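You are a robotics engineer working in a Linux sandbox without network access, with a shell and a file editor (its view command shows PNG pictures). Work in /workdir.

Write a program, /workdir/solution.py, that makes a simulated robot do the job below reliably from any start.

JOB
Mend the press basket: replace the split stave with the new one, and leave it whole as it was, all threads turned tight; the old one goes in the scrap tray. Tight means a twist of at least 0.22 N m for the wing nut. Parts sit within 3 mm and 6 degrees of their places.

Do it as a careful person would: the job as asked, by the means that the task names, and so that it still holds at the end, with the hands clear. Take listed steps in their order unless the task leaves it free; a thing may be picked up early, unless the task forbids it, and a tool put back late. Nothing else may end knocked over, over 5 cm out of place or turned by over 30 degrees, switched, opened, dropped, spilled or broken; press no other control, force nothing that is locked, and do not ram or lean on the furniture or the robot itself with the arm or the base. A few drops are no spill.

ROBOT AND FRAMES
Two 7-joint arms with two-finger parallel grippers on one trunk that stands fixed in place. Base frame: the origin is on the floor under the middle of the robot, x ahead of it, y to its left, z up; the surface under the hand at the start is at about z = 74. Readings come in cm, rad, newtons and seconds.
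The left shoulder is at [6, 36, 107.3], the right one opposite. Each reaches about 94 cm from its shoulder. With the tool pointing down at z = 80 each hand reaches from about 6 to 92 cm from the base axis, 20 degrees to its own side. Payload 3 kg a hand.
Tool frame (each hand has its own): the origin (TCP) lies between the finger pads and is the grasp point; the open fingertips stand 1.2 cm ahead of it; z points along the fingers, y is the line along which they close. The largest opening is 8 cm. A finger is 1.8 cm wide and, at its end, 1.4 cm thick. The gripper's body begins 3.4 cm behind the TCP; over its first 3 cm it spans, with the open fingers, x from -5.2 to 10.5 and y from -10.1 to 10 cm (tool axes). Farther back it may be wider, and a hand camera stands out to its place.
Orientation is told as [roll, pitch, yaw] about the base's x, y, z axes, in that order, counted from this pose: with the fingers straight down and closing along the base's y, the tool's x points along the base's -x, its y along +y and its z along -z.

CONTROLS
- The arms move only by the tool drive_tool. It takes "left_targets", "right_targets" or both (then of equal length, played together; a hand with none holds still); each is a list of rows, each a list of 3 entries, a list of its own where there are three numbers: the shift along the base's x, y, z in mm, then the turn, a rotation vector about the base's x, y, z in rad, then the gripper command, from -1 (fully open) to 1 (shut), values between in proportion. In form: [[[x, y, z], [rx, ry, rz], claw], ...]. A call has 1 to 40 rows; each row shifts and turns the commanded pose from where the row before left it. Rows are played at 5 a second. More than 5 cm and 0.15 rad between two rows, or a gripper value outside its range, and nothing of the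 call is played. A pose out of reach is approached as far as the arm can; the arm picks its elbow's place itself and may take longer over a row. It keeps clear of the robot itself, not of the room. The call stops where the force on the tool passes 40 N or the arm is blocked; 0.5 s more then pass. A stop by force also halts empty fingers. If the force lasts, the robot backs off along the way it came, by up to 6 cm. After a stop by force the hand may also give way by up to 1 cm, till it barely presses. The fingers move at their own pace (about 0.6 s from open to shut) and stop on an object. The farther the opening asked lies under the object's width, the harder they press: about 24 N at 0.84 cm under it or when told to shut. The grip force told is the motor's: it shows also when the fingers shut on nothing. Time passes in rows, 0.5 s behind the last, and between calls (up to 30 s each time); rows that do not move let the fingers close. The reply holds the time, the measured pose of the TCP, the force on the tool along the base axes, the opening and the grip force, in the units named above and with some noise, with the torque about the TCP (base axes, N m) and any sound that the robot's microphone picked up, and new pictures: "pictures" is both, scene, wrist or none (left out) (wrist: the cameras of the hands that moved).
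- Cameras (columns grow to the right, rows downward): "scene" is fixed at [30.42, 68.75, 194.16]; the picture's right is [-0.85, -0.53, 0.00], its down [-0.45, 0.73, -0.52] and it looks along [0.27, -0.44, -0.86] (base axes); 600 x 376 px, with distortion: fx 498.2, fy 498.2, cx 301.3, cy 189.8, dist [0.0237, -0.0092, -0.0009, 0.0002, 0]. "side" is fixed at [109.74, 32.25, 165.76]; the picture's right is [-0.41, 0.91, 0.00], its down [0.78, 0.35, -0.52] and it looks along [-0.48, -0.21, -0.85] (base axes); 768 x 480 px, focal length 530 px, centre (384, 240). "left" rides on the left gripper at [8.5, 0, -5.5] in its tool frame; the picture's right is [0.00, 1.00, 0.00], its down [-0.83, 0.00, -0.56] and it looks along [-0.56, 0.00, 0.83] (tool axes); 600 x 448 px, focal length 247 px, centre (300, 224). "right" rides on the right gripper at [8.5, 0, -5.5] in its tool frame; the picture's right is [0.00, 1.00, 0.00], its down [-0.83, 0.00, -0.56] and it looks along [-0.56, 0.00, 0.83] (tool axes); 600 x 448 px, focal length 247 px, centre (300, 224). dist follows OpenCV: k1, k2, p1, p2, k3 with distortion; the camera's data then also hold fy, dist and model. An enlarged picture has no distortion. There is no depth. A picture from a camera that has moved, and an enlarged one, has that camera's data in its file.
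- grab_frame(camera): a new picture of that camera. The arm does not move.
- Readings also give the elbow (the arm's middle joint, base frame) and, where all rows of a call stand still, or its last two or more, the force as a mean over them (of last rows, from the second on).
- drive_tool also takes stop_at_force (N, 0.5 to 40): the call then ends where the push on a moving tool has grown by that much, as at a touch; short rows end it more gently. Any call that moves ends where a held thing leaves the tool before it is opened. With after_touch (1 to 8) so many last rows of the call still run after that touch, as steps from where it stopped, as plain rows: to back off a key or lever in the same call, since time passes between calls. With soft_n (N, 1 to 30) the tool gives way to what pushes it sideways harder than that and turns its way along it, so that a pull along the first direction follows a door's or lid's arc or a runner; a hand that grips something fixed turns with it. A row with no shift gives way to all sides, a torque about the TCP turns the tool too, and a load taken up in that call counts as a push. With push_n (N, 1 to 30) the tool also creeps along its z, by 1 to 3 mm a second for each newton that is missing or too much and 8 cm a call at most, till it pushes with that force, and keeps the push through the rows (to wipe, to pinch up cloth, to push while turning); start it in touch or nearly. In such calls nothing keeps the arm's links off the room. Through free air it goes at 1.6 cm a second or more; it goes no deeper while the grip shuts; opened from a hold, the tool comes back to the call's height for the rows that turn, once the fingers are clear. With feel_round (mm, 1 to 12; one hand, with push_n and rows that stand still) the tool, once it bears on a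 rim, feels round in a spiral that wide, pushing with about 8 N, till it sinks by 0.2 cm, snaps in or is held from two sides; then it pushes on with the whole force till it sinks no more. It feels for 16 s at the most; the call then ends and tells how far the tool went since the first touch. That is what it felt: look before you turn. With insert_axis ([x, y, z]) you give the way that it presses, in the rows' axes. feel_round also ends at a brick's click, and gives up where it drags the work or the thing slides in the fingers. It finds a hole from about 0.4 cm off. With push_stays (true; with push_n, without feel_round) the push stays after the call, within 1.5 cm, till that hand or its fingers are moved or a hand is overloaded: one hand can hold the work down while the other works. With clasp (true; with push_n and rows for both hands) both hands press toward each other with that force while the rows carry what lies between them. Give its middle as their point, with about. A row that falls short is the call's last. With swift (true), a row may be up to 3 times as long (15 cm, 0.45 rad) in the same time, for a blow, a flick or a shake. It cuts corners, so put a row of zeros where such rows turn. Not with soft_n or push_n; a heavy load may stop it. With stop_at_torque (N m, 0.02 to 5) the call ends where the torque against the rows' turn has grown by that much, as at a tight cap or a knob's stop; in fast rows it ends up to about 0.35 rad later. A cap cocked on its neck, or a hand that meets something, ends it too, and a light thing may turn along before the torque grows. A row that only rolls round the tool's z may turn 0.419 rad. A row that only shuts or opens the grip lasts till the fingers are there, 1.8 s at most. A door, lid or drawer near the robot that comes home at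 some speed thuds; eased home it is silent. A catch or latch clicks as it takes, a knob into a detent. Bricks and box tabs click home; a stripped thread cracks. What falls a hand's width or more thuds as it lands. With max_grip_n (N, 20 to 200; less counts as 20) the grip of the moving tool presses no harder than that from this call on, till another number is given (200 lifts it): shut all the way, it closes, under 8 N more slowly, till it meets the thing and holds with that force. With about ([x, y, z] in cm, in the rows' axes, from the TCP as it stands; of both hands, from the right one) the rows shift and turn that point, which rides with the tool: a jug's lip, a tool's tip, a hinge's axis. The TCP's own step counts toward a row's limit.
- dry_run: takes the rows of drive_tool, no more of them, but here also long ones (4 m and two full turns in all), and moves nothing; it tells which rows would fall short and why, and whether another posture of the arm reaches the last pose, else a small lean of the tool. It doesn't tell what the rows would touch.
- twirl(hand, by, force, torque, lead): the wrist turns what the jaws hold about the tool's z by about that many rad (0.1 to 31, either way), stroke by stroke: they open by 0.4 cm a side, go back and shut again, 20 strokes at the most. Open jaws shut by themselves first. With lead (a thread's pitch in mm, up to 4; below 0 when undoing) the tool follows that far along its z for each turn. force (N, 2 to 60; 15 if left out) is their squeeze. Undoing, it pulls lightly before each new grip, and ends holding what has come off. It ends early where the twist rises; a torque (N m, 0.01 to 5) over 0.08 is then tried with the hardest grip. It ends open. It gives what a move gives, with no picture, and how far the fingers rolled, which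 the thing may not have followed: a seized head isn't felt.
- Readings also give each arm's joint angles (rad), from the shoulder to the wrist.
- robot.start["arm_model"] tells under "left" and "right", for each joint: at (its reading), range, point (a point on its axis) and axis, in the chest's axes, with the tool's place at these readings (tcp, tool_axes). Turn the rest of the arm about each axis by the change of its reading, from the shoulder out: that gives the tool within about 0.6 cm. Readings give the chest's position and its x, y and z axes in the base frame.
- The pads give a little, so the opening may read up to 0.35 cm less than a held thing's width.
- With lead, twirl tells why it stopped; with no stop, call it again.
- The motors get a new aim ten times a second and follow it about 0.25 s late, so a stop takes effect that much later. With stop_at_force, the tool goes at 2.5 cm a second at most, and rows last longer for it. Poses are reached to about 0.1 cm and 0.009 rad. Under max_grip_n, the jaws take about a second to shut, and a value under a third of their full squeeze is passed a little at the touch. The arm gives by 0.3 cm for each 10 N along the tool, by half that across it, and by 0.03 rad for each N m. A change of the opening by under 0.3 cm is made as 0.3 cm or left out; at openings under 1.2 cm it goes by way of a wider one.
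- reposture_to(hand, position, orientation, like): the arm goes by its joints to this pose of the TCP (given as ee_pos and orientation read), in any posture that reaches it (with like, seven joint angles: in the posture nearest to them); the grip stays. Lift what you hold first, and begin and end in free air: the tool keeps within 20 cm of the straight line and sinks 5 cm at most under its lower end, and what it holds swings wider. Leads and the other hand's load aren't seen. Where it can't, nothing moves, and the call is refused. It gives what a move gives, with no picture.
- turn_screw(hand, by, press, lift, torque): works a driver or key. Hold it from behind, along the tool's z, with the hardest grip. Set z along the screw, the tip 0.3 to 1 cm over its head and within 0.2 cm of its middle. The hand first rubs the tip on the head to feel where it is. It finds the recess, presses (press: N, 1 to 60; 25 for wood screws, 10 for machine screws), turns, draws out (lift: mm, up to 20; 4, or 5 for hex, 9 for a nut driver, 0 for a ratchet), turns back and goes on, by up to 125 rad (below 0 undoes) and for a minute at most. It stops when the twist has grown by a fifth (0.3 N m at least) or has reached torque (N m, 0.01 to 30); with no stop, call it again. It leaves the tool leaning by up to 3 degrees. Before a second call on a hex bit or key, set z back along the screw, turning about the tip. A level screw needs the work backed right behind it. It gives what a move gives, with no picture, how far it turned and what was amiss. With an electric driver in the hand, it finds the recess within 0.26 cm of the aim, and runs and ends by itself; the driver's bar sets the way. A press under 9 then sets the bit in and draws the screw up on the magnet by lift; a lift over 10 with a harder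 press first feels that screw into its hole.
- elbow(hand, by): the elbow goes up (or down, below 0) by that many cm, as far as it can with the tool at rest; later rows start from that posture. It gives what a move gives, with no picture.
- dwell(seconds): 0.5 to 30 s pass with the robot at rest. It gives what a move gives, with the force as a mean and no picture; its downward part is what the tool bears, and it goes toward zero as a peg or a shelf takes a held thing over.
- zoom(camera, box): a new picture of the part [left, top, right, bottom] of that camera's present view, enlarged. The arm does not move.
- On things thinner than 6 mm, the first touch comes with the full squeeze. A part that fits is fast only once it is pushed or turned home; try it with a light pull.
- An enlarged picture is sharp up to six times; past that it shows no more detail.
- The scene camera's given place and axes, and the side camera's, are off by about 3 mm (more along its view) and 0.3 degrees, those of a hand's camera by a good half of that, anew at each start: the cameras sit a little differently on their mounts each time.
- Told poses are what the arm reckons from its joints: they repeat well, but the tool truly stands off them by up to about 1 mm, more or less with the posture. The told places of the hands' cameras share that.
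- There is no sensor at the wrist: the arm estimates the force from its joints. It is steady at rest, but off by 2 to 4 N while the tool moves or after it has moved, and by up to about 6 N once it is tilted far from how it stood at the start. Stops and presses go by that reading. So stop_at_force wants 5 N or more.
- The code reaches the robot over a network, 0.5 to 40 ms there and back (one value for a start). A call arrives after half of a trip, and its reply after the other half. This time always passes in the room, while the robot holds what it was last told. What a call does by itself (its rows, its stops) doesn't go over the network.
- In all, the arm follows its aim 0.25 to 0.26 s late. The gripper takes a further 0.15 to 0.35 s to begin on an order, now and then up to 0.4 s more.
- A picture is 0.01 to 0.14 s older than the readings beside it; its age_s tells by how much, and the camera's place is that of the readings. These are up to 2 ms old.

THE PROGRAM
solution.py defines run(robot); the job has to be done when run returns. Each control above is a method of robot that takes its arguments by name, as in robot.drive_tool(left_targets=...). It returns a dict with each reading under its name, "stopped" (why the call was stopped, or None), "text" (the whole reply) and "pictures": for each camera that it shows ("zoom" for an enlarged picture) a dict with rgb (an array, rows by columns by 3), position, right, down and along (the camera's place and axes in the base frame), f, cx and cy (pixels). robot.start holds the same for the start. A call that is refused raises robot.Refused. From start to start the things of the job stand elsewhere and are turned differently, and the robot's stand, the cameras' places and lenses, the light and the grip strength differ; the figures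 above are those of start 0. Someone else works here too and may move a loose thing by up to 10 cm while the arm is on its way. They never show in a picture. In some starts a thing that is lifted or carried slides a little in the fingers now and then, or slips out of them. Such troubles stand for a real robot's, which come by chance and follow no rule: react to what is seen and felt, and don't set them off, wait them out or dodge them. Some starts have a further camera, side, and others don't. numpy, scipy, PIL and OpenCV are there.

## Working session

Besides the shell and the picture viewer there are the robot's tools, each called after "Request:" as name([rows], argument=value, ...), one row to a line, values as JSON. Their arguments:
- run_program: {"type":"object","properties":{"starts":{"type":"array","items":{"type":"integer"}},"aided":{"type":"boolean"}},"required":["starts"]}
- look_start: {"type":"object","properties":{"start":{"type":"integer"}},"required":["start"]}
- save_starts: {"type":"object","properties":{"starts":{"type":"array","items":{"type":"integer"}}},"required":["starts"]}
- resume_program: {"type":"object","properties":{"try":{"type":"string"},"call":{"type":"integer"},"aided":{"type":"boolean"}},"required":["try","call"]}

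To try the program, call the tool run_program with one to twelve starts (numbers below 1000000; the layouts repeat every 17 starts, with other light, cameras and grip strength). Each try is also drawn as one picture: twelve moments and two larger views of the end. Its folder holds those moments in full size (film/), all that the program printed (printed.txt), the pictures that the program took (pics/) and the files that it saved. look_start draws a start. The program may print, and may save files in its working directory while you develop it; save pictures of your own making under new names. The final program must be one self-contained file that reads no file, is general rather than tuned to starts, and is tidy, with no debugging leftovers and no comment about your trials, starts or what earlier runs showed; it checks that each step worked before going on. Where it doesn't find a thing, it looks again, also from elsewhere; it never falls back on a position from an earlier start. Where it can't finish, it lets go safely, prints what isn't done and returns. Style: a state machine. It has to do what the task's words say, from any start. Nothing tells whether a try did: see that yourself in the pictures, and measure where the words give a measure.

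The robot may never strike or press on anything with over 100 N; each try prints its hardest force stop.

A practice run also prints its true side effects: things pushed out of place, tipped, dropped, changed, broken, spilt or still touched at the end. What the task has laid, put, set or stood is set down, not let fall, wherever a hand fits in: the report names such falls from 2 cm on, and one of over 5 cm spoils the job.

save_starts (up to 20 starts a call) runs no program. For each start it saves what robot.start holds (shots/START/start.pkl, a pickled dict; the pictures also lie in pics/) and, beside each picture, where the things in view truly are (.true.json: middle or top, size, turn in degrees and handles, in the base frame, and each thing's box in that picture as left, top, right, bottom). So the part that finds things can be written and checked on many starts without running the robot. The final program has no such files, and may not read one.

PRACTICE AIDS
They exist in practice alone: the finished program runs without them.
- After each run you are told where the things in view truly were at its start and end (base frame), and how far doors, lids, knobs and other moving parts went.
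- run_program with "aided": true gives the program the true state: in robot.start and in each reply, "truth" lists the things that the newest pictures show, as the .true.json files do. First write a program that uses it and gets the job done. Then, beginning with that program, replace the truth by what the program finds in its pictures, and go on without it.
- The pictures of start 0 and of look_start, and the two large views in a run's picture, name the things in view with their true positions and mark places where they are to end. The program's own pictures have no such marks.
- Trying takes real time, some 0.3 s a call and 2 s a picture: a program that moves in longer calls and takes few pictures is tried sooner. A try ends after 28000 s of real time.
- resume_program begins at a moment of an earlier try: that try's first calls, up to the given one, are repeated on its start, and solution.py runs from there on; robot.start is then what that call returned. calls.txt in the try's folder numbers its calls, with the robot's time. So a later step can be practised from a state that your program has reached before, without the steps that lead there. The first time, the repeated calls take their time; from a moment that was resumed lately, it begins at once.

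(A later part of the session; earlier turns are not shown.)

```bash
cd /workdir && cat src/35_view.py src/40_fit.py
```

```text
# --------------------------------------------------------------------------------------
# Pictures. Colours are told by log(r/g), log(g/b) and log(g), each against the table's.
# --------------------------------------------------------------------------------------
def sample(image, pixels):
    grid = np.asarray(pixels - 0.5, np.float32)
    return cv2.remap(image, grid[..., 0], grid[..., 1], cv2.INTER_LINEAR, borderMode=cv2.BORDER_REPLICATE)


def ramp(value, zero, one):
    return np.clip((value - zero) / (one - zero), 0, 1).astype(np.float32)


def edge_strength(slope):
    return slope ** 2 / (slope ** 2 + 0.08 ** 2)


def tone_of(image):
    r, g, b = cv2.split(np.log(image + 4))
    return cv2.merge([r - g, g - b, g])


DIRECTIONS = 8
COLOURS = {
    "": lambda rg, gb, light: np.ones_like(light),
    "red": lambda rg, gb, light: ramp(rg - gb, 0.25, 0.5),
    "brass": lambda rg, gb, light: ramp(gb, 0.4, 0.65),
    "wood": lambda rg, gb, light: ramp(gb - 0.5 * rg, 0.07, 0.15) * ramp(gb, 0.75, 0.5),
    "weathered": lambda rg, gb, light: ramp(abs(rg + gb + 0.05), 0.2, 0.13) * ramp(abs(rg - gb), 0.2, 0.12),
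    "grey": lambda rg, gb, light: ramp(rg + gb, -0.18, -0.3),
    "white": lambda rg, gb, light: ramp(rg + gb, -0.15, -0.28) * ramp(light, 0.45, 0.8),
    "table": lambda rg, gb, light: ramp(abs(rg - gb), 0.11, 0.07) * ramp(abs(rg + gb), 0.25, 0.15),
}


class View:
    def __init__(self, picture, mount=np.zeros(6), table_tone=np.zeros(3), blockers=()):
        axes = np.stack([picture["right"], picture["down"], picture["along"]], 1)
        self.told_eye = Pose(picture["position"], Rotation.from_matrix(axes).as_matrix())
        self.eye = self.told_eye.nudged(mount)
        self.focal = float(picture["f"])
        self.centre = np.array([picture["cx"], picture["cy"]], float)
        self.image = cv2.GaussianBlur(picture["rgb"].astype(np.float32), (0, 0), 0.7)
        self.size = np.array(self.image.shape[1::-1])
        self.table_tone = table_tone
        self.blockers = list(blockers)
        self.maps = {}
        self.changed = np.float32(1)

    def project(self, points, eye=None):
        seen = (eye or self.eye).inverse()(points)
        return self.centre + self.focal * seen[..., :2] / np.maximum(seen[..., 2:], 0.5)

    def shows(self, points, eye=None, margin=0):
        pixel = self.project(points, eye)
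        ahead = (eye or self.eye).inverse()(points)[..., 2] > 1
        return ahead & np.all((pixel > margin) & (pixel < self.size - margin), -1)

    def colour(self, name):
        """How well each pixel fits the named colour, from 0 to 1."""
        if name not in self.maps:
            self.maps[name] = COLOURS[name](*cv2.split(tone_of(self.image) - np.float32(self.table_tone)))
        return self.maps[name] if name == "table" else self.maps[name] * self.changed

    @cached_property
    def edges(self):
        """How strong an edge each pixel lies on, for each direction across it."""
        dx, dy = (cv2.Sobel(self.image, -1, *order, scale=0.25) for order in ((1, 0), (0, 1)))
        angles = np.arange(DIRECTIONS) * PI / DIRECTIONS
        slopes = np.array([np.linalg.norm(math.cos(a) * dx + math.sin(a) * dy, axis=2) for a in angles])
        slopes /= self.image.mean(2) + 40
        return np.float32(edge_strength(slopes) * ramp(slopes / (slopes.max(0) + 1e-9), 0.8, 0.95))

    def rays(self, step):
        """Directions through a grid of pixels, in the camera's frame."""
        pixels = np.stack(np.meshgrid(*(np.arange(step / 2, size, step) for size in self.size)), -1)
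        return np.dstack([(pixels - self.centre) / self.focal, np.ones(pixels.shape[:2])])

    def compare_with(self, earlier):
        """From now on only what differs from an earlier view from the same place has a colour."""
        pixels = earlier.project(self.told_eye(50 * self.rays(1)), earlier.told_eye)
        change = cv2.GaussianBlur(tone_of(self.image) - sample(tone_of(earlier.image), pixels), (0, 0), 1.2)
        rg, gb, light = cv2.split(change - np.median(change, (0, 1)))
        self.changed = ramp(np.hypot((rg + gb) / 0.08, light / 0.14), 0.5, 1.0)

    def block(self, shapes):
        self.blockers += shapes
        self.__dict__.pop("unblocked", None)

    @cached_property
    def unblocked(self):
        """A coarse mask of the pixels that the blockers leave free."""
        far = self.eye(100 * self.rays(4))
        hidden = np.zeros(far.shape[:2], bool)
        for blocker in self.blockers:
            hidden |= blocker.hides(far.reshape(-1, 3), self.eye.p).reshape(hidden.shape)
        return cv2.erode(np.float32(~hidden), np.ones((3, 3)))

    def spread(self, image, grid):
        """The image's values at a grid of points, and which of these points the view shows."""
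        pixels = self.project(grid)
        return sample(image, pixels), self.shows(grid) & (sample(self.unblocked, pixels / 4) > 0.9)


def level_grid(centre, half, cell, z):
    steps = np.arange(-half, half + 1) * cell
    x, y = np.meshgrid(centre[0] + steps, centre[1] + steps, indexing="ij")
    return np.stack([x, y, np.full_like(x, z)], -1)


def colour_from_above(views, grid, colour, combine):
    """The fit to a colour at each point of the grid, combined over the views that show it."""
    values, shown = map(np.array, zip(*(view.spread(view.colour(colour), grid) for view in views)))
    return combine(np.ma.masked_array(values, ~shown), 0).filled(0).astype(np.float32)


def surround_of(points, gap, count=36):
    """Evenly spread points at this gap outside the footprint of the points."""
    corners = points[ConvexHull(points[:, :2]).vertices, :2]
    grown = (corners[:, None] + circle(gap, 0, 12)[:, :2]).reshape(-1, 2)
    path = grown[ConvexHull(grown).vertices]
    path = np.vstack([path, path[:1]])
    run = np.concatenate([[0], np.cumsum(np.linalg.norm(np.diff(path, axis=0), axis=1))])
    at = np.linspace(0, run[-1], count, endpoint=False)
    return np.column_stack([np.interp(at, run, path[:, 0]), np.interp(at, run, path[:, 1]),
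                            np.full(count, points[:, 2].min())])


def sweep(shape, centre, radius, layer, rate, count):
    """Slides and turns the shape over the level round centre; gives the best (score, pose) pairs.

    layer(grid, kind) tells what the pictures show of one kind at a grid of points. rate(pose, mean_under)
    scores all shifts of a pose at once, from the means of such layers under sets of points.
    """
    extent = np.linalg.norm(shape.edges.point[:, :2], axis=1).max() + 1
    cell = min(0.6, extent / 10)
    half, pad = math.ceil(radius / cell), math.ceil(extent / cell) + 1
    size = 2 * half + 1

    @lru_cache(None)
    def level(k, kind):
        return layer(level_grid(centre, half + pad, cell, centre[2] + k * cell), kind)

    def mean_under(points, kinds):
        total = np.zeros((size, size), np.float32)
        for (i, j, k), kind in zip(np.rint((points - centre) / cell).astype(int).tolist(), kinds):
            total += level(k, kind)[pad + i:pad + i + size, pad + j:pad + j + size]
        return total / max(len(points), 1)

    two_fold = shape.contains(shape.filling.point * [-1, -1, 1]).all()
    yaws = np.arange(0, PI if two_fold else 2 * PI, 1.6 * cell / extent)
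    best, best_yaw = np.full((size, size), -1, np.float32), np.zeros((size, size))
    for yaw in yaws:
        score = rate(upright(centre, yaw), mean_under)
        best_yaw[score > best] = yaw
        best = np.maximum(best, score)
    grid, found = level_grid(centre, half, cell, centre[2]), []
    for _ in range(count):
        peak = np.unravel_index(best.argmax(), best.shape)
        found.append((float(best[peak]), upright(grid[peak], best_yaw[peak])))
        best[np.linalg.norm(grid - grid[peak], axis=2) < 0.6 * extent] = -1
    return found


def scan_colours(views, shape, centre, radius, count):
    """The places where the shape's colours fit best, with bare table round it."""
    surround = surround_of(shape.edges.point, 1.0)
    groups = {colour: np.random.default_rng(0).permutation(shape.filling.point[shape.filling.colour == colour])[:80]
              for colour in np.unique(shape.filling.colour) if colour}
    lowest = min(groups, key=lambda colour: groups[colour][:, 2].min())

    def rate(pose, mean_under):
        fits = {colour: mean_under(pose(points), repeat((colour, np.mean))) for colour, points in groups.items()}
        alike, bare = (mean_under(pose(surround), repeat(kind)) for kind in ((lowest, np.min), ("table", np.max)))
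        return np.maximum(fits[lowest] - alike, 0) * (0.5 + 0.5 * np.mean(list(fits.values()), 0)) * (0.25 + 0.75 * bare)

    return sweep(shape, centre, radius, lambda grid, kind: colour_from_above(views, grid, *kind), rate, count)


# --------------------------------------------------------------------------------------
# Fitting a shape's edges to pictures
# --------------------------------------------------------------------------------------
Fit = namedtuple("Fit", "pose support count mount")
Trace = namedtuple("Trace", "point normal target strength")
UPRIGHT = (1.0, 1.0, 0.0, 0.0, 0.0, 0.3)
FREE = (1.0, 1.0, 1.0, 0.3, 0.3, 0.3)


def visible_edges(view, eye, shape, pose, blockers):
    """Edge points of the shape that the view shows, with their normals in the picture."""
    edges = shape.edges
    local_eye = pose.inverse()(eye.p)
    sight = local_eye - edges.point
    sight /= np.linalg.norm(sight, axis=1)[:, None]
    a, b = (sight * edges.face_a).sum(1), (sight * edges.face_b).sum(1)
    outline = a * b < 0
    index = np.flatnonzero(outline | (edges.sharp & (np.minimum(a, b) > 0.12)))
    world = pose(edges.point[index])
    index = index[view.shows(world, eye, margin=3)]
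    index = index[~shape.hides(edges.point[index], local_eye)]
    for blocker in blockers:
        index = index[~blocker.hides(pose(edges.point[index]), eye.p)]
    point = edges.point[index]
    pixel = view.project(pose(point), eye)
    tangent = view.project(pose(point + 0.05 * edges.along[index]), eye) - pixel
    tangent /= np.linalg.norm(tangent, axis=1)[:, None] + 1e-9
    normal = tangent[:, ::-1] * [1, -1]
    outward = view.project(pose(point + 0.05 * (edges.face_a + edges.face_b)[index]), eye) - pixel
    normal *= np.where((normal * outward).sum(1) < 0, -1, 1)[:, None]
    return point, pixel, normal, outline[index], edges.colour[index]


def trace_edges(view, eye, shape, pose, blockers, reach):
    """For each visible edge point, the picture's best few edges within reach (px) across it."""
    point, pixel, normal, outline, colours = visible_edges(view, eye, shape, pose, blockers)
    if len(point) < 3:
        return None
    steps = np.arange(-reach - 4, reach + 5)
    line = pixel[:, None] + steps[None, :, None] * normal[:, None]
    tangent = normal[:, None, ::-1] * [1, -1]
    profile = np.mean([sample(view.image, line + s * tangent) for s in (-2, 0, 2)], 0)
    slope = np.linalg.norm(profile[:, 2:] - profile[:, :-2], axis=2) / (profile[:, 1:-1].mean(2) + 40)
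    before, here, after = slope[:, 2:-4], slope[:, 3:-3], slope[:, 4:-2]
    strength = np.where((here >= before) & (here > after), edge_strength(here), 0)
    member = np.zeros(line.shape[:2])
    for colour in np.unique(colours):
        member[colours == colour] = sample(view.colour(colour), line[colours == colour])
    inner, outer = member[:, 1:-7], member[:, 7:-1]
    strength *= 0.1 + 0.9 * np.where(outline[:, None], inner, np.maximum(inner, outer))
    offset = steps[4:-4] + np.clip(0.5 * (before - after) / np.minimum(before - 2 * here + after, -1e-6), -0.5, 0.5)
    best = np.argsort(-strength, axis=1)[:, :4]
    target = (pixel * normal).sum(1)[:, None] + np.take_along_axis(offset, best, 1)
    return Trace(point, normal, target, np.take_along_axis(strength, best, 1))


def linearise(view, eye, pose, trace, width):
    """Misses (px), their weights, and how they change with the pose and the camera's mount."""
    seen = eye.inverse()(pose(trace.point))
    miss = trace.target - (view.project(pose(trace.point), eye) * trace.normal).sum(1)[:, None]
    weight = trace.strength * np.exp(-0.5 * (miss / width) ** 2)
    total = weight.sum(1)
    gradient = np.column_stack([trace.normal, -(trace.normal * seen[:, :2]).sum(1) / seen[:, 2]])
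    gradient *= view.focal / seen[:, 2:]
    local = gradient @ eye.R.T @ pose.R
    jacobian = np.hstack([local, np.cross(trace.point, local), -gradient, -np.cross(seen, gradient)])
    return (weight * miss).sum(1) / (total + 1e-9), total / (total + 0.15), jacobian, weight.max(1)


def fit_shape(views, shape, pose, slack=UPRIGHT, reach=0.5, blockers=(), mount_slack=(0,) * 6):
    """Moves the pose until the shape's edges lie on the pictures' edges.

    slack tells how far (cm, rad) the pose may move along and about its own axes, mount_slack the
    same for the camera on the hand; reach (cm) is how far off the edges may be at first.
    """
    slack = np.array(list(slack) + list(mount_slack), float)
    moved = np.zeros(12)
    matches = np.zeros(0)
    for share in (1.0, 0.4, 0.15):
        traces = []
        for view in views:
            eye = view.eye.nudged(moved[6:])
            pixels = int(np.clip(share * reach * view.focal / length(pose.p - eye.p), 3, 60))
            trace = trace_edges(view, eye, shape, pose, list(blockers) + view.blockers, pixels)
            if trace:
                traces.append((view, trace, pixels))
        if not traces:
            return Fit(pose, 0.0, 0, np.zeros(6))
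        for narrowing in (0.6, 0.6, 0.45, 0.33, 0.25, 0.2):
            matrix, vector = np.eye(12), -moved / np.where(slack > 0, slack, 1)
            matches = []
            for view, trace, pixels in traces:
                width = max(0.9, narrowing * pixels)
                miss, weight, jacobian, match = linearise(view, view.eye.nudged(moved[6:]), pose, trace, width)
                jacobian = jacobian * slack
                weight = weight * 0.3 / width ** 2
                matrix += jacobian.T @ (jacobian * weight[:, None])
                vector += jacobian.T @ (weight * miss)
                matches.append(match)
            step = np.linalg.solve(matrix, vector) * slack
            pose = pose.nudged(step[:6])
            moved += step
    matches = np.concatenate(matches)
    return Fit(pose, float(np.minimum(matches / 0.5, 1).mean()), len(matches), moved[6:])


def fit_about(frame, views, shape, pose, slack, reach, blockers=()):
    """Like fit_shape, with the slack along and about the axes of another frame."""
    offset = frame.inverse() * pose
    fit = fit_shape(views, shape.placed(offset), frame, slack, reach, blockers)
    return fit._replace(pose=fit.pose * offset)


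def merit(fit):
    return fit.support * min(1, fit.count / 20)


def best_fit(views, shape, poses, slack=UPRIGHT, reach=0.5, blockers=()):
    """Fits from each of the poses, and refines the one that the pictures bear out best."""
    best = max((fit_shape(views, shape, pose, slack, reach, blockers) for pose in poses), key=merit)
    return fit_shape(views, shape, best.pose, slack, reach / 2, blockers)


def turned_copies(pose, count=5):
    return [pose * upright((0, 0, 0), k * PI / count) for k in range(count)]


def fit_standing(views, shape, centre, radius, slack):
    """The best fit of an upright shape anywhere round centre."""
    fits = [Fit(Pose(), 0.0, 0, None)]
    for score, place in scan_colours(views, shape, centre, radius, 3):
        if score > 0.08:
            rough = fit_shape(views, shape, place, slack, 1.0).pose
            fits.append(best_fit(views, shape, turned_copies(rough), slack, 1.0))
    return max(fits, key=merit)


def scan_edges(views, shape, centre, radius, count):
    """The places where the pictures have most edges along the shape's."""
    def layer(grid, kind):
        view, direction = kind
        size = 1 + round(length(grid[1, 0] - grid[0, 0]) * view.focal / length(centre - view.eye.p))
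        values, shown = view.spread(cv2.dilate(view.edges[direction] * view.changed, np.ones((size, size))), grid)
        return values * shown

    def rate(pose, mean_under):
        points, kinds = [], []
        for view in views:
            point, _, normal, _, _ = visible_edges(view, view.eye, shape, pose, ())
            directions = np.rint(np.arctan2(normal[:, 1], normal[:, 0]) * DIRECTIONS / PI).astype(int) % DIRECTIONS
            points += list(point)
            kinds += zip(repeat(view), directions.tolist())
        every = 1 + len(points) // 200
        return mean_under(pose(np.reshape(points, (-1, 3)))[::every], kinds[::every])

    return sweep(shape, centre, radius, layer, rate, count)


def likely_poses(scan, views, shape, rotations, centre, radius):
    """The scan's best (score, pose) pairs for the shape, as it rests on centre's level in these ways."""
    rests = [shape.resting(rotation) for rotation in rotations]
    return [(score, place * rest) for rest in rests
            for score, place in scan(views, shape.placed(rest), centre, radius, 2) if score > 0.06]


def fit_any_way(views, shape, poses, blockers):
    """The best fit of a shape that may lie in any way, starting from these poses."""
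    middle = shape.edges.point.mean(0)

    def refit(pose, reach):
        return fit_about(Pose(pose(middle)), views, shape, pose, FREE, reach, blockers)

    best = max((refit(pose, 1.0) for pose in poses), key=merit)
    best = max((refit(pose, 0.8) for pose in turned_copies(best.pose, 10)), key=merit)
    return refit(best.pose, 0.4)
```

```bash
cd /workdir && cat src/50_arm.py
```

```text
# --------------------------------------------------------------------------------------
# Arms
# --------------------------------------------------------------------------------------
PLAY_IN_HAND = (0.3, 0.15, 0.3, 0.05, 0.15, 0.05)  # along and about the tool's axes
PECKS = [(0, 0), (0.14, 0), (-0.14, 0), (0, 0.14), (0, -0.14), (0.28, 0), (-0.28, 0)]


class Trouble(Exception):
    """A step did not work out."""


class Link:
    """The robot, with its newest readings."""

    def __init__(self, robot):
        self.robot = robot
        self.readings = robot.start

    def call(self, control, **arguments):
        try:
            reply = getattr(self.robot, control)(**arguments)
        except self.robot.Refused as refusal:
            raise Trouble(f"{control} was refused: {refusal}") from refusal
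        if "left_ee_pos" in reply:
            self.readings = reply
        return reply


class Arm:
    """One hand with its camera. Moves are collected as rows and then played."""
    UPPER_ARM, FOREARM, WRIST_HEIGHT, WRIST_OFFSET = 32.7, 39.2, 20.7, 8.8
    CAMERA = Pose((8.5, 0, -5.5), np.array([[0, -0.827, -0.562], [1, 0, 0], [0, -0.562, 0.827]]))
    FOCAL, PICTURE = 247.0, np.array([600, 448])

    def __init__(self, link, side):
        self.link, self.side = link, side
        start = link.robot.start
        model = start["arm_model"][side]
        self.shoulder = np.array(start["chest position"]) + np.array(model["point"][1]) @ np.array(start["chest axes"])
        self.roll_middle = -np.mean(model["range"][6]) * np.sign(np.dot(model["axis"][6], model["tool_axes"][2]))
        self.goal = self.pose
        self.claw = -1.0
        self.rows = []
        self.load = None          # the part in the fingers
        self.hold = None          # its pose in the tool's frame
        self.grip = None          # the way it was taken, with the width that the jaws found
        self.mount = np.zeros(6)  # how the camera sits, against its told place
        self.calibrated = False
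        self.table_tone = np.zeros(3)

    # Readings and reach
    def read(self, name):
        return self.link.readings[f"{self.side}_{name}"]

    @property
    def pose(self):
        return Pose(self.read("ee_pos"), Rotation.from_euler("xyz", self.read("orientation")).as_matrix() @ TOOL_DOWN)

    @property
    def twist(self):
        return float(self.read("torque")[2])

    @property
    def width(self):
        return float(self.read("grip_width"))

    def heading(self, point):
        return bearing(point - self.shoulder)

    def wrist(self, pose):
        """Where the wrist would be at this pose, from the shoulder."""
        axis = pose.R[:, 2]
        span = pose.p - self.WRIST_HEIGHT * axis - self.shoulder
        return span - self.WRIST_OFFSET * unit(span - (span @ axis) * axis)

    def spare_reach(self, pose):
        """How many cm the arm has left when the tool is at this pose."""
        return self.UPPER_ARM + self.FOREARM - length(self.wrist(pose))

    def wrist_turn(self, pose):
        """About how far the last joint would stand from the middle of its range, anticlockwise."""
        span = length(self.wrist(pose))
        along = unit(self.wrist(pose))
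        cosine = min(1, (self.FOREARM ** 2 + span ** 2 - self.UPPER_ARM ** 2) / (2 * self.FOREARM * span))
        forearm = cosine * along - math.sqrt(1 - cosine ** 2) * unit(Z - along[2] * along)
        return wrap(-math.atan2(forearm @ pose.R[:, 1], -forearm @ pose.R[:, 0]) - self.roll_middle)

    def ease(self, pose):
        """The least of the margins, in about cm, that the arm has at this pose."""
        return min(self.spare_reach(pose) - 0.5, length(self.wrist(pose)) - 26,
                   8 * (2.6 - abs(self.wrist_turn(pose))), 20 * (1.15 - slant(pose)))

    def facing(self, point, yaw, wrist_turn=0.0):
        """Fingers down at the point, with this yaw or its opposite, whichever suits the wrist."""
        poses = [Pose(point, pointing(yaw + half)) for half in (0, PI)]
        return min(poses, key=lambda pose: abs(self.wrist_turn(pose) - wrist_turn))

    def drawn_in(self, pose):
        """The pose, brought nearer if it would all but stretch the arm."""
        while self.spare_reach(pose) < 3:
            pose = pose.shifted(-flat(self.heading(pose.p)))
        return pose

    # Rows
    def step(self, shift=(0, 0, 0), rotation=(0, 0, 0), pace=4.0, turn_pace=0.14):
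        shift, rotation = np.array(shift, float), np.array(rotation, float)
        count = max(1, math.ceil(max(length(shift) / pace, length(rotation) / turn_pace) - 1e-9))
        self.rows += [[(10 * shift / count).tolist(), (rotation / count).tolist(), self.claw]] * count
        self.goal = Pose(self.goal.p + shift, turn(rotation) @ self.goal.R)
        return self

    def roll(self, angle, turn_pace=0.4):
        """Turns about the tool's axis, anticlockwise as seen from the wrist."""
        return self.step(rotation=-angle * self.goal.R[:, 2], turn_pace=turn_pace)

    def rest(self, rows=1):
        for _ in range(rows):
            self.step()
        return self

    def jaws(self, width):
        self.claw = float(np.clip(1 - width / 4, -1, 1))
        return self.rest()

    def move(self, pose, pace=4.0):
        """A straight line to the pose, turning the way round that the wrist allows."""
        start = self.goal
        swing = self.wrist_turn(pose) - self.wrist_turn(start) + wrap(self.heading(pose.p) - self.heading(start.p))
        x, y, z, w = Rotation.from_matrix(pose.R @ start.R.T).as_quat()
        swing += wrap(2 * math.atan2(z, w) - swing)
        lean = turn_vector(turn(-swing * Z) @ pose.R @ start.R.T)
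        count = math.ceil(max(length(pose.p - start.p) / pace, math.hypot(swing, length(lean)) / 0.135) - 1e-4)
        for share in np.linspace(0, 1, count + 1)[1:]:
            R = turn(share * swing * Z) @ turn(share * lean) @ start.R
            self.step((pose.p - start.p) / count, turn_vector(R @ self.goal.R.T), 4.9, 0.149)
        return self

    def play(self, **stops):
        """Plays the collected rows; tells whether one of the stops cut them short."""
        rows, self.rows = self.rows, []
        stopped = None
        while rows and not stopped:
            stopped = self.link.call("drive_tool", **{f"{self.side}_targets": rows[:40]}, **stops)["stopped"]
            rows = rows[40:]
        miss = self.goal.inverse() * self.pose
        short = length(miss.p) > 0.8 or length(turn_vector(miss.R)) > 0.08
        if stopped or short:
            self.goal = self.pose
        slipped = "left the tool" in (stopped or "")
        if self.load and (slipped or self.width < self.grip.width - 0.7):
            raise Trouble(f"the {self.part_with(astray=True).name} slipped out of the fingers")
        if stopped and (slipped or not stops):
            raise Trouble(f"the {self.side} arm was {stopped}")
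        if short and not stopped:
            raise Trouble(f"the {self.side} arm fell short of its pose")
        return bool(stopped)

    # Skills
    def travel(self, pose, height, by=()):
        """Goes up to the height, across by way of the given poses, and down to the pose."""
        if self.spare_reach(pose) < 0:
            raise Trouble(f"a pose is out of the {self.side} arm's reach")
        if length((pose.p - self.goal.p)[:2]) > 2.5 or max(slant(pose), slant(self.goal)) > 0.2:
            for stop in (self.goal, *by, pose):
                self.move(Pose(at_height(stop.p, max(stop.p[2], height)), stop.R))
        self.move(pose).rest().play()
        self.goal = self.pose

    def look(self, point=None, span=None):
        """A view from the hand; enlarged, if asked, to about span cm round the point."""
        tool = self.pose
        share = 1.0
        if span:
            seen = (tool * self.CAMERA).inverse()(point)
            share = float(np.clip(span * self.FOCAL / seen[2] / self.PICTURE[1], 1 / 6, 1))
        if share > 0.9:
            reply = self.link.call("grab_frame", camera=self.side)
        else:
            half = share * self.PICTURE / 2
            middle = np.clip(self.PICTURE / 2 + self.FOCAL * seen[:2] / seen[2], half, self.PICTURE - half)
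            reply = self.link.call("zoom", camera=self.side, box=[round(v) for v in (*(middle - half), *(middle + half))])
        blockers = [finger_shape(self.width).placed(tool)]
        if self.load:
            blockers.append(self.load.shape.placed(tool * self.hold))
        return View(next(iter(reply["pictures"].values())), self.mount, self.table_tone, blockers)

    def pinch(self, pose, width, what, opening=None):
        """Comes down on the pose with open jaws, and shuts them on something this wide."""
        up = rising(pose)
        self.jaws(opening or opening_for(width)).move(pose.shifted(up * ((self.goal.p - pose.p) @ up))).play()
        if self.move(pose, pace=0.5).play(stop_at_force=9):
            raise Trouble(f"the fingers met something on the way to the {what}")
        self.jaws(0).rest().play()
        if abs(self.width - width) > 0.45:
            raise Trouble(f"the fingers did not shut properly on the {what}")

    def carry(self, part, grip):
        self.load, self.hold, self.grip = part, self.pose.inverse() * part.pose, grip._replace(width=self.width)

    def part_with(self, astray=False):
        """Notes that the load is out of the fingers, and where it was last."""
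        part, self.load = self.load, None
        part.pose, part.astray = self.pose * self.hold, astray
        return part

    def check_hold(self):
        """Measures how the load sits in the fingers; tells whether it could."""
        part, tool = self.load, self.pose
        view = self.look((tool * self.hold)(part.middle), part.span)
        view.blockers = view.blockers[:1]

        def refit(slide, reach):
            return fit_about(tool, [view], part.shape, tool.nudged(slide) * self.hold, PLAY_IN_HAND, reach)

        fit = refit(np.zeros(6), 0.5)
        if fit.support < 0.7:
            slides = [(x, 0, z, 0, swing, 0) for x in (0, -0.5, 0.5) for z in (0, 0.6) for swing in (0, -0.2, 0.2)]
            fit = max([fit] + [refit(slide, 0.6) for slide in slides], key=merit)
        if merit(fit) < 0.35:
            return False
        self.hold = tool.inverse() * fit.pose
        return True

    def tool_for(self, pose):
        """The tool's pose that puts the load at this pose."""
        return pose * self.hold.inverse()

    def place_for(self, pose):
        """This pose for the load or, if that is awkward, the same turned by half a turn."""
        return max((pose, pose * HALF_TURN), key=lambda place: min(self.ease(self.tool_for(place)), 2))

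    def lower(self, pose, force=6, beyond=0.7):
        """Lowers the load to the pose until it bears; gives how much higher than that it stopped."""
        goal = self.tool_for(pose)
        self.move(Pose(at_height(goal.p, self.goal.p[2]), goal.R)).play()
        touched = self.goal.p[2] > goal.p[2] + 1.2 and self.move(goal.shifted(0.8 * Z), 0.5).play(stop_at_force=force + 2)
        touched = touched or self.move(goal.shifted(-beyond * Z), 0.2).play(stop_at_force=force)
        return self.pose.p[2] - goal.p[2] if touched else -beyond

    def insert(self, pose):
        """Lowers the load into a snug place, trying round it if it lands on the rim; tells whether it went in."""
        for x, y in PECKS:
            if abs(self.lower(pose.shifted(self.goal.R @ (x, y, 0)))) < 0.35:
                return True
            self.step(0.5 * Z).play()
        return False

    def release(self, rise=4.5):
        """Opens the jaws a little and draws them up."""
        if self.load:
            self.part_with()
        self.jaws(min(8.0, self.width + 1.6)).rest().step(rise * rising(self.goal), pace=1.5).play()
```

```bash
cd /workdir && cat src/60_bench.py
```

```text
# --------------------------------------------------------------------------------------
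# The bench: what is known to be where, and how to find it
# --------------------------------------------------------------------------------------
TOLD_LEVEL = 74.0
CLEAR = 16.5  # the TCP's height over the table at which the fingers pass over everything
ROUND_BASKET = 12.5  # the radius at which small things are carried round the basket, not over it
ON_TABLE = (1.0, 1.0, 0.08, 0.0, 0.0, 0.3)
Room = namedtuple("Room", "grid to_edge to_clutter in_clutter")


class Part:
    def __init__(self, name, shape, grips=(), rests=(), falls=(), body=None):
        self.name, self.shape, self.body = name, shape, body
        self.grips, self.falls = grips, falls
        self.rests = [(cost, shape.resting(rotation)) for cost, rotation in rests]
        self.pose = None
        self.astray = False  # it is not known to stand upright at its pose
        self.misses = 0      # failed attempts in a row to pick it up
        low, high = shape.edges.point.min(0), shape.edges.point.max(0)
        self.middle = (low + high) / 2
        self.radius = float(np.linalg.norm(shape.edges.point[:, :2], axis=1).max())
        self.span = length(high - low) + 2.5
        self.tall = high[2] > 5

    @property
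    def centre(self):
        return self.pose(self.middle)

    def solid(self):
        return (self.body or self.shape).placed(self.pose)


class Bench:
    def __init__(self, robot):
        link = Link(robot)
        self.arms = [Arm(link, "left"), Arm(link, "right")]
        self.arm = None
        self.level = TOLD_LEVEL
        self.basket = Part("basket", PAN)
        self.tray = Part("scrap tray", TRAY, body=TRAY_WALLS)
        self.holder = Part("new stave", STAVE + HOLDER, body=HOLDER)
        self.hoop = Part("hoop", HOOP, HOOP_GRIPS, HOOP_RESTS, HOOP_FALLS)
        self.nuts = [Part("wing nut", NUT, NUT_GRIPS, NUT_RESTS, NUT_FALLS) for _ in RODS_AT]
        self.staves = [Part("stave", STAVE) for _ in SLOTS]
        self.old = Part("split stave", OLD_STAVE, STAVE_GRIPS, OLD_RESTS, STAVE_FALLS)
        self.new = Part("new stave", STAVE, STAVE_GRIPS, NEW_RESTS, STAVE_FALLS)
        self.mounted = {}  # the parts on the basket, with their poses in its frame
        self.first_survey = None
        self.room = None
        self.hoop_spot = None  # kept free until the hoop comes off
        self.mount(self.hoop, HOOP_ON_BASKET)
        for rod, nut in enumerate(self.nuts):
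            self.mount(nut, on_rod(rod, NUT_SEAT))
        for stave, slot in zip(self.staves, SLOTS):
            self.mount(stave, slot)

    def mount(self, part, pose):
        self.mounted[part] = pose
        self.basket.shape = self.basket_without()

    def unmount(self, part):
        del self.mounted[part]
        self.basket.shape = self.basket_without()

    def basket_without(self, *left_out):
        return sum((part.shape.placed(pose) for part, pose in self.mounted.items() if part not in left_out), PAN)

    def things(self, but=None):
        """The parts that are on the table by themselves."""
        parts = (self.basket, self.tray, self.holder, self.hoop, *self.nuts, self.old, self.new)
        return [part for part in parts if part.pose and part not in self.mounted and part is not but]

    # Hands
    def take_hand(self, *points):
        """Puts the hand to work that reaches these points best."""
        def ease(arm):
            spare = min(arm.spare_reach(Pose(point, TOOL_DOWN)) for point in points)
            return min(spare, 4) + 0.5 * (arm is self.arm)
        return self.put_to_work(max(self.arms, key=ease))

    def put_to_work(self, arm):
        if arm is not self.arm:
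            for other in self.arms:
                if other is not arm:
                    self.withdraw(other)
            self.arm = arm
        if not arm.calibrated:
            self.calibrate()
        return arm

    def withdraw(self, arm):
        aside = (36, math.copysign(45, arm.shoulder[1]), self.level + 38)
        arm.travel(Pose(aside, pointing(0)), self.level + CLEAR + 8)

    def way_round(self, start, end):
        """Poses on a way that leaves and enters the basket radially, and passes it on the robot's side."""
        centre = at_height(self.basket.pose.p, 0)
        ends = [at_height(pose.p, 0) - centre for pose in (start, end)]
        first, last = (bearing(offset) % (2 * PI) for offset in ends)
        if abs(first - last) < 0.15:
            return []
        way = [offset * max(1, ROUND_BASKET / length(offset)) for offset in ends]
        if np.linalg.norm(np.linspace(*way, 30), axis=1).min() < ROUND_BASKET - 1:
            way[1:1] = [ROUND_BASKET * flat(a) for a in np.linspace(first, last, 2 + int(abs(first - last) / 0.6))]
        return [Pose(centre + point, end.R if i else start.R) for i, point in enumerate(way)]

    def go(self, pose):
        arm = self.arm
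        height = self.level + CLEAR + 6 * math.sin(max(slant(pose), slant(arm.goal)))
        if arm.load and not arm.grip.usual:
            height += arm.load.span - 5
        arm.travel(pose, height, self.way_round(arm.goal, pose) if arm.load not in (None, self.hoop) else ())

    # Things that stand
    def survey_views(self, ahead):
        """One view of the whole table from each hand."""
        views = {}
        for arm in sorted(self.arms, key=lambda arm: arm is not self.arm):
            vantage = Pose((ahead, math.copysign(24, arm.shoulder[1]), TOLD_LEVEL + 42), pointing(0, 0.1))
            arm.jaws(8).travel(vantage, self.level + CLEAR + 8)
            view = views[arm] = arm.look()
            tones, shown = view.spread(tone_of(view.image), level_grid((68, 10), 45, 1.0, self.level)[33:58])
            view.table_tone = arm.table_tone = np.median(tones[shown], 0)
        self.arm = None
        return [views[arm] for arm in self.arms]

    def pick_out(self, part, views, centre, radius, slack=ON_TABLE):
        """Looks for a standing part round centre in the views; tells whether it is there."""
        fit = fit_standing(views, part.shape, centre, radius, slack)
        if fit.support < 0.5:
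            return False
        turned_round = part.pose and abs(wrap(fit.pose.yaw - part.pose.yaw)) > PI / 2
        part.pose = fit.pose * HALF_TURN if turned_round else fit.pose
        return True

    def search_standing(self, part):
        """Looks for the basket or the tray, which is not where it was, from above and from both sides."""
        arm, last = self.arm, part.pose.p
        views = []
        for aside in (0, 14, -14):
            heading = arm.heading(last)
            above = last + aside * flat(heading + PI / 2) - 8 * flat(heading)
            self.go(arm.drawn_in(Pose(at_height(above, self.level + 34), pointing(heading))))
            views.append(arm.look())
            if self.pick_out(part, views[-2:], last, 18 + 8 * len(views)):
                return
        raise Trouble(f"the {part.name} is not to be seen")

    def sight(self, part, vantage):
        """Measures the basket or the tray from vantage(its pose), following it if it has moved; gives the view."""
        for _ in range(4):
            self.go(vantage(part.pose))
            view = self.arm.look(part.centre, part.span)
            fit = fit_shape([view], part.shape, part.pose, ON_TABLE, 0.8)
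            if fit.support < 0.45:
                self.search_standing(part)
                continue
            change = part.pose.inverse() * fit.pose
            part.pose = fit_shape([view], part.shape, fit.pose, ON_TABLE, 0.3).pose
            if length(change.p) < 1.0 and abs(change.yaw) < 0.2:
                return view
        raise Trouble(f"the {part.name} could not be measured")

    def overview(self, place):
        return self.arm.drawn_in(Pose(at_height(place.p, self.level + 21), pointing(self.arm.heading(place.p))))

    def turned_views(self, point, span):
        """Two more views of the point, with the hand turned to either side."""
        arm, views = self.arm, []
        for angle in np.array([-1.3, 2.3]) * (1 if arm.roll_middle < 0 else -1):
            arm.roll(angle).rest(2).play()
            views.append(arm.look(point, span))
        return views

    def calibrate(self):
        """Finds how the camera sits on the working hand, and the table's level, from three views of the basket."""
        arm, basket = self.arm, self.basket
        views = [self.sight(basket, self.overview)] + self.turned_views(basket.centre, basket.span)
        fit = fit_shape(views, basket.shape, basket.pose, (1.0, 1.0, 0.2, 0, 0, 0.1), 0.6,
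                        mount_slack=(0.2, 0.2, 0.2, 0.004, 0.004, 0.004))
        if fit.support < 0.5:
            raise Trouble("the views of the basket do not agree")
        for part in self.things(but=basket):
            part.pose = part.pose.shifted((fit.pose.p[2] - self.level) * Z)
        basket.pose, self.level, arm.mount, arm.calibrated = fit.pose, fit.pose.p[2], fit.mount, True

    def measure_on_basket(self, part, view, tries, slack, reach=0.5):
        """Fits a mounted part by itself, starting from poses in the basket's frame."""
        basket = self.basket.pose
        others = [self.basket_without(part).placed(basket)]
        fit = best_fit([view], part.shape, [basket * pose for pose in tries], slack, reach, others)
        part.pose = fit.pose
        return fit._replace(pose=basket.inverse() * fit.pose)

    def measure_stave(self, stave, view):
        """How well the view shows a stave in its pocket, and how far its top leans from its place."""
        slot = self.mounted[stave]
        tries = [slot.nudged((0, 0, 0, lean, 0, 0)) for lean in (0, -0.11, 0.11)]
        fit = self.measure_on_basket(stave, view, tries, (0.03, 0.03, 0.03, 0.05, 0.02, 0.02))
        return fit.support, length(fit.pose(STAVE_LENGTH * Z) - slot(STAVE_LENGTH * Z))

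    # Things that have fallen or have been moved
    def leads(self, part, views, centre, radius):
        """Poses round centre in which the views may show a loose part; the likeliest come first."""
        alike = [other.shape.placed(self.basket.pose * pose) for other, pose in self.mounted.items() if other.shape is part.shape]
        alike += [other.solid() for other in self.things(but=part) if other.shape is part.shape]
        for view in views:
            view.block(alike)
        found = likely_poses(views, part.shape, part.falls, at_height(centre, self.level), radius)
        if length((centre - self.basket.pose.p)[:2]) < radius + PAN_RADIUS:
            found += likely_poses(views, part.shape, part.falls[:2], self.basket.pose(NUT_SEAT * Z), PAN_RADIUS)
        return [pose for score, pose in sorted(found, key=lambda lead: -lead[0])]

    def inspect(self, part, centre, radius, tries):
        """Looks at a spot from three sides; tells whether the loose part is there."""
        arm = self.take_hand(at_height(centre, self.level + 21))
        self.go(self.overview(Pose(centre)))
        span = part.span + 2 * radius
        views = [arm.look(centre, span)] + self.turned_views(centre, span)
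        tries = tries + self.leads(part, views, centre, radius)[:8]
        fit = fit_any_way(views, part.shape, tries, [other.solid() for other in self.things(but=part)])
        sunk = self.level - fit.pose(part.shape.edges.point)[:, 2].min()
        if merit(fit) < 0.5 or sunk > 0.5:
            return False
        part.pose = fit.pose.shifted(sunk * Z) if sunk > -0.3 else fit.pose
        return True

    def search_loose(self, part):
        """Finds a loose part, however it lies, by what has changed on the table since the start."""
        last = part.pose
        ahead, earlier = self.first_survey
        views = self.survey_views(ahead)
        for view, before in zip(views, earlier):
            view.compare_with(before)
        leads = self.leads(part, views, last.p, 45 if part.misses else 28)
        spots = []
        while leads and len(spots) < 3:
            centre = leads[0](part.middle)
            near = [pose for pose in leads if length((pose(part.middle) - centre)[:2]) < 5]
            leads = [pose for pose in leads if pose not in near]
            spots.append((centre, 5, near[:6]))
        straight_down = [last.shifted(-fall * Z) for fall in np.arange(0, last.p[2] - self.level + 1, 1.5)]
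        spots.insert(1, (at_height(last(part.middle), self.level + 5), 12, straight_down))
        if not any(self.inspect(part, *spot) for spot in spots):
            raise Trouble(f"the {part.name} is not to be seen")
        if part.tall:  # A stave's foot is its lower end or, when it lies, the end it toppled over.
            foot, top = (end[2] * 3 + length((end - last.p)[:2]) for end in part.pose([0 * Z, STAVE_LENGTH * Z]))
            part.pose = part.pose * END_OVER_END if top < foot else part.pose

    # Room on the table
    def map_table(self, views):
        """Notes how far each spot of the table is from its edge and from the things that are no part of the job."""
        grid = level_grid((62, 0), 85, 1.0, self.level)
        bare = cv2.blur(colour_from_above(views, grid, "table", np.max), (3, 3)) > 0.55
        labels, _ = ndimage.label(ndimage.binary_opening(bare, iterations=2))
        bare = labels == 1 + np.bincount(labels.ravel(), minlength=2)[1:].argmax()
        if not bare.any():
            raise Trouble("the table is not to be seen")
        top = cv2.fillConvexPoly(np.zeros(bare.shape, np.uint8), cv2.convexHull(cv2.findNonZero(np.uint8(bare))), 1) > 0
        for part in self.things():
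            bare |= np.linalg.norm((grid - part.pose.p)[..., :2], axis=2) < part.radius + 3
        clutter = ndimage.binary_opening(top & ~bare, np.ones((3, 3)))
        self.room = Room(grid, *map(ndimage.distance_transform_edt, (top, ~clutter, clutter)))
        over_basket = Pose(self.basket.pose(HOOP_SEAT * Z), TOOL_DOWN)
        arms = [arm for arm in self.arms if arm.spare_reach(over_basket) > 0] or self.arms
        self.hoop_spot = max((self.best_spot(self.hoop, arm) for arm in arms), key=lambda option: option[0])[1]

    def best_spot(self, part, arm):
        """The spot near the basket with most room for the part and for the hand: (score, spot)."""
        grid, to_edge, to_clutter, _ = self.room

        def distance(point):
            return np.linalg.norm((grid - point)[..., :2], axis=2)

        radius = STAVE_LENGTH / 2 if part.tall else part.radius
        others = [(other.centre, other.radius, 12 if other.tall else 6) for other in self.things(but=part)]
        if part is not self.hoop and self.hoop in self.mounted:
            others.append((self.hoop_spot.p, self.hoop.radius, 6))
        gaps = [(to_edge - radius, 9), (to_clutter - radius, 10), (distance(arm.shoulder) - 26, 8), (79 - distance(arm.shoulder), 8)]
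        gaps += [(distance(centre) - size - radius, wanted) for centre, size, wanted in others]
        score = -distance(self.basket.pose.p) - 0.3 * distance(arm.pose.p)
        for gap, wanted in gaps:
            score -= np.where(gap < 2, np.inf, 150 * np.minimum(gap / wanted - 1, 0) ** 2)
        best = np.unravel_index(np.argmax(score), score.shape)
        return score[best], Pose(at_height(grid[best], self.level))

    def free_spot(self, part):
        score, spot = self.best_spot(part, self.arm)
        if np.isinf(score):
            raise Trouble(f"there is no room on the table for the {part.name}")
        return spot

    def clearance(self, arm, tool, opening, solids):
        """How far the hand at this pose stays from the table, the clutter and the solids."""
        hand = hand_shape(round(opening, 1)).placed(tool)
        points, wrist = hand.edges.point, arm.shoulder + arm.wrist(tool)
        cells = np.clip(np.rint(points - self.room.grid[0, 0])[:, :2].astype(int), 0, len(self.room.grid) - 1)
        gaps = [(points[:, 2] - self.level - 2 * self.room.in_clutter[tuple(cells.T)]).min(), wrist[2] - self.level - 8]
        for solid in solids:
            if min(gaps) > 0 and np.linalg.norm(solid.edges.point - tool.p, axis=1).min() < 28:
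                gaps += [solid.distance(points).min(), hand.distance(solid.edges.point).min(), solid.distance(wrist) - 7]
        return min(gaps)
```

```bash
cd /workdir && cat src/65_handling.py src/70_scrap.py
```

```text
# --------------------------------------------------------------------------------------
# Picking up and setting down, with the grip chosen to suit how a part lies
# --------------------------------------------------------------------------------------
def floor_gap(tool):
    return tool(hand_shape(5.0).edges.point)[:, 2].min()


class Handler(Bench):
    def reachable(self, arm, tool, opening, solids):
        """Whether the hand can come down to this pose and leave it again."""
        return all(self.clearance(arm, tool.shifted(up * rising(tool)), opening, solids) > 0.08 for up in (0, 2.5, 5, 9))

    def choose_grip(self, part, places):
        """The best (arm, grip) for the part as it lies, and if it can be, for bringing it to one of the places."""
        options = []
        noise = np.random.default_rng(part.misses)
        for rank, grip in enumerate(part.grips):
            for lift in (0,) if grip.usual else (0, 0.35, 0.7, 1.05):
                tool = (part.pose * grip.tool).shifted(lift * Z)
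                if slant(tool) > 0.9 or floor_gap(tool) < self.level + 0.08:
                    continue
                in_part = part.pose.inverse() * tool
                cost = slant(tool) ** 2 + lift / 2 + 0.02 * min(rank, 12) + noise.random() * min(part.misses, 2)
                if not grip.usual:
                    ends = [(rest_cost, rest * in_part) for rest_cost, rest in part.rests]
                    cost += 3 + min([rest_cost + slant(end) ** 2 for rest_cost, end in ends
                                     if slant(end) < 1.1 and floor_gap(end) > 0.08], default=20)
                for arm in self.arms:
                    ease = min(arm.ease(tool), arm.ease(tool.shifted(CLEAR * Z)))
                    onward = max((arm.ease(place * in_part) for place in places), default=4)
                    if ease > 0:
                        effort = 0.2 * (4 - min(ease, max(onward, 0), 4)) + 2 * (onward < 0) + 0.3 * (arm is not self.arm)
                        options.append((cost + effort + 0.05 * abs(arm.wrist_turn(tool)), arm, grip._replace(tool=in_part)))
        solids = [thing.solid() for thing in self.things()]
        for _, arm, grip in sorted(options, key=lambda option: option[0]):
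            if self.reachable(arm, part.pose * grip.tool, opening_for(grip.width), solids):
                return arm, grip
        raise Trouble(f"no hand can get at the {part.name}")

    def approach(self, part, places):
        """Brings the hand that suits best over the part; gives the grip."""
        arm, grip = self.choose_grip(part, places)
        self.put_to_work(arm)
        tool = part.pose * grip.tool
        self.go(tool.shifted((3 + part.span / 5) * rising(tool)))
        return grip

    def still_there(self, part):
        """Measures a part that should stand upright under the hand; tells whether it does."""
        view = self.arm.look(part.centre, part.span)
        blockers = [other.solid() for other in self.things(but=part)]
        fit = fit_shape([view], part.shape, part.pose, (1.0, 1.0, 0.08, 0.02, 0.02, 0.3), 0.8, blockers)
        if merit(fit) < 0.55 or fit.pose.tilt > 0.12:
            return False
        part.pose = fit_shape([view], part.shape, fit.pose, (0.5, 0.5, 0.05, 0.01, 0.01, 0.2), 0.3, blockers).pose
        return True

    def take(self, part, grip):
        """Grips the part where it is and eases it up."""
        arm, tool, seat = self.arm, part.pose * grip.tool, self.mounted.get(part)
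        arm.pinch(tool, grip.width, part.name)
        arm.carry(part, grip)
        if seat:
            self.unmount(part)
        if arm.step(2.6 * rising(tool), pace=0.4).play(stop_at_force=12):
            arm.move(tool, 0.4).play(stop_at_force=8)
            arm.part_with(astray=not seat)
            if seat:
                self.mount(part, seat)
            raise Trouble(f"the {part.name} sticks")

    def pick_up(self, part, places=()):
        """Picks up a loose part, wherever it has got to."""
        try:
            if not part.astray:
                grip = self.approach(part, places)
                part.astray = not self.still_there(part)
            if part.astray:
                self.search_loose(part)
                grip = self.approach(part, places)
            self.take(part, grip)
        except Trouble:
            part.misses += 1
            raise
        part.misses = 0
        self.arm.step(2 * Z, pace=2).rest().play()
        self.arm.check_hold()

    def choose_place(self, frame, rests, yaws):
        """The best pose in which the hand can set its load down at the frame's origin, or None."""
        arm, options = self.arm, []
        for cost, rest in rests:
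            for yaw in yaws:
                place = frame * upright((0, 0, 0), yaw) * rest
                tool = arm.tool_for(place).shifted(0.3 * Z)
                ease = min(arm.ease(tool), arm.ease(tool.shifted(CLEAR * Z)))
                if ease > 0 and floor_gap(tool) > frame.p[2]:
                    top_away = place.R[:, 2] @ flat(arm.heading(place.p))
                    swing = abs(arm.wrist_turn(tool) - arm.wrist_turn(arm.goal))
                    options.append((cost + slant(tool) ** 2 + 0.1 * (swing - min(ease, 8)) + 0.4 * top_away, place, tool))
        solids = [thing.solid() for thing in self.things(but=arm.load)]
        return next((place for _, place, tool in sorted(options, key=lambda option: option[0])
                     if self.reachable(arm, tool, arm.width + 1.6, solids)), None)

    def set_down(self, place):
        arm, part = self.arm, self.arm.load
        self.go(arm.tool_for(place).shifted(4 * Z))
        arm.check_hold()
        if abs(arm.lower(place)) > 0.6:
            raise Trouble(f"the {part.name} did not come down where it should")
        arm.release()
        if part.tall and place.R[2, 2] < -0.5:
            part.pose = part.pose * END_OVER_END
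        part.astray = part.pose.tilt > 0.6
        if not part.astray:
            part.pose = upright(at_height(part.pose.p, self.level), part.pose.yaw)

    def park(self):
        """Sets the load down on a free spot of the table, upright if the grip allows."""
        part = self.arm.load
        as_taken = (20, part.shape.resting(turn_vector(part.pose.R)))
        place = self.choose_place(self.free_spot(part), part.rests + [as_taken], np.arange(24) * STEP)
        if not place:
            raise Trouble(f"there is no way to set the {part.name} down")
        self.set_down(place)

    def holds(self, part):
        return self.arm is not None and self.arm.load is part

    def put_aside(self, part):
        """Leaves the part on a free spot of the table."""
        if not self.holds(part):
            self.pick_up(part)
        self.park()

    def fetch(self, part, place):
        """Gets the part into a hand that holds it the usual way and can bring it to the place."""
        places = [place, place * HALF_TURN]
        for _ in range(5):
            if not self.holds(part):
                self.pick_up(part, places)
            arm = self.arm
            if arm.grip.usual and arm.ease(arm.tool_for(arm.place_for(place))) > -0.4:
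                return arm
            self.park()
        raise Trouble(f"the {part.name} could not be taken the right way")


# --------------------------------------------------------------------------------------
# Laying a stave down: its foot is stood on the tray, and it then tips over between the pads
# --------------------------------------------------------------------------------------
TIPPING = [(0.7, 0.7), (0.85, 0.7), (1.0, 0.6), (1.15, 0.5), (1.3, 0.4), (1.45, 0.3)]  # stave's lean, tool's pitch
FINGER_TIPS = rectangle(0.9, 3.2, 0.0)


def tipping_path(hold, middle, yaw):
    """Tool poses that leave the held stave lying with its middle at this point, its top toward yaw."""
    if hold.R[0, 0] > 0:
        hold = hold * HALF_TURN
    lean_in_hand = math.atan2(-hold.R[0, 2], -hold.R[2, 2])
    first = max(TIPPING[0][0], lean_in_hand)
    stages = [(first, first - lean_in_hand)] + [(a, b) for a, b in TIPPING if a > first and a - b > lean_in_hand]
    pivot = middle - (STAVE_LENGTH / 2 - 0.3) * flat(yaw)
    path = []
    for lean, pitch in stages:
        corners = (Pose(R=pointing(yaw, lean - lean_in_hand)) * hold)(STAVE_CORNERS)
        foot = corners[STAVE_CORNERS[:, 2] < 1]
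        low = foot[foot[:, 2] < foot[:, 2].min() + 0.3].mean(0)
        path.append(Pose(pivot - at_height(low, corners[:, 2].min()), pointing(yaw, pitch)))
    return path


def plan_laying(bench, arm, hold):
    """The way of laying the stave in the tray that leaves the most margin: (margin, path, its end pose)."""
    tray, level = bench.tray.pose, bench.level
    to_tray = tray.inverse()
    posts = [(bench.basket.pose.p, PAN_RADIUS, ROD_TOP), (bench.new.centre, 3.0, 11.0)]
    hand = hand_shape(3.0).edges.point[::3]
    plans = []
    for yaw in tray.yaw + np.arange(24) * STEP:
        for offset in ((x, y, TRAY_FLOOR) for x in (0, -1.5, 1.5) for y in (0, -1.5, 1.5)):
            middle = tray(offset)
            path = tipping_path(hold, middle, yaw)
            lying = upright(middle, yaw) * OLD_STAVE.resting(PI / 2 * Y)
            standing = (path[0] * hold)(STAVE_CORNERS)
            footprint = np.vstack([standing[STAVE_CORNERS[:, 2] < 1], lying(STAVE_CORNERS), path[-1](FINGER_TIPS)])
            inside = (TRAY_HALF - 0.7 - abs(to_tray(footprint))[:, :2]).min()
            body = np.vstack([pose(hand) for pose in (path[0], path[-1])])
            clear = min(np.maximum(np.linalg.norm((body - at)[:, :2], axis=1) - radius, body[:, 2] - level - height).min()
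                        for at, radius, height in posts)
            ease = min(arm.ease(pose) for pose in (path[0], path[-1], path[0].shifted(12 * Z)))
            margins = [2 * inside, clear - 1.5, ease]
            plans.append((min(margins) + 0.05 * np.minimum(margins, 6).sum(), path, lying))
    return max(plans, key=lambda plan: plan[0])
```

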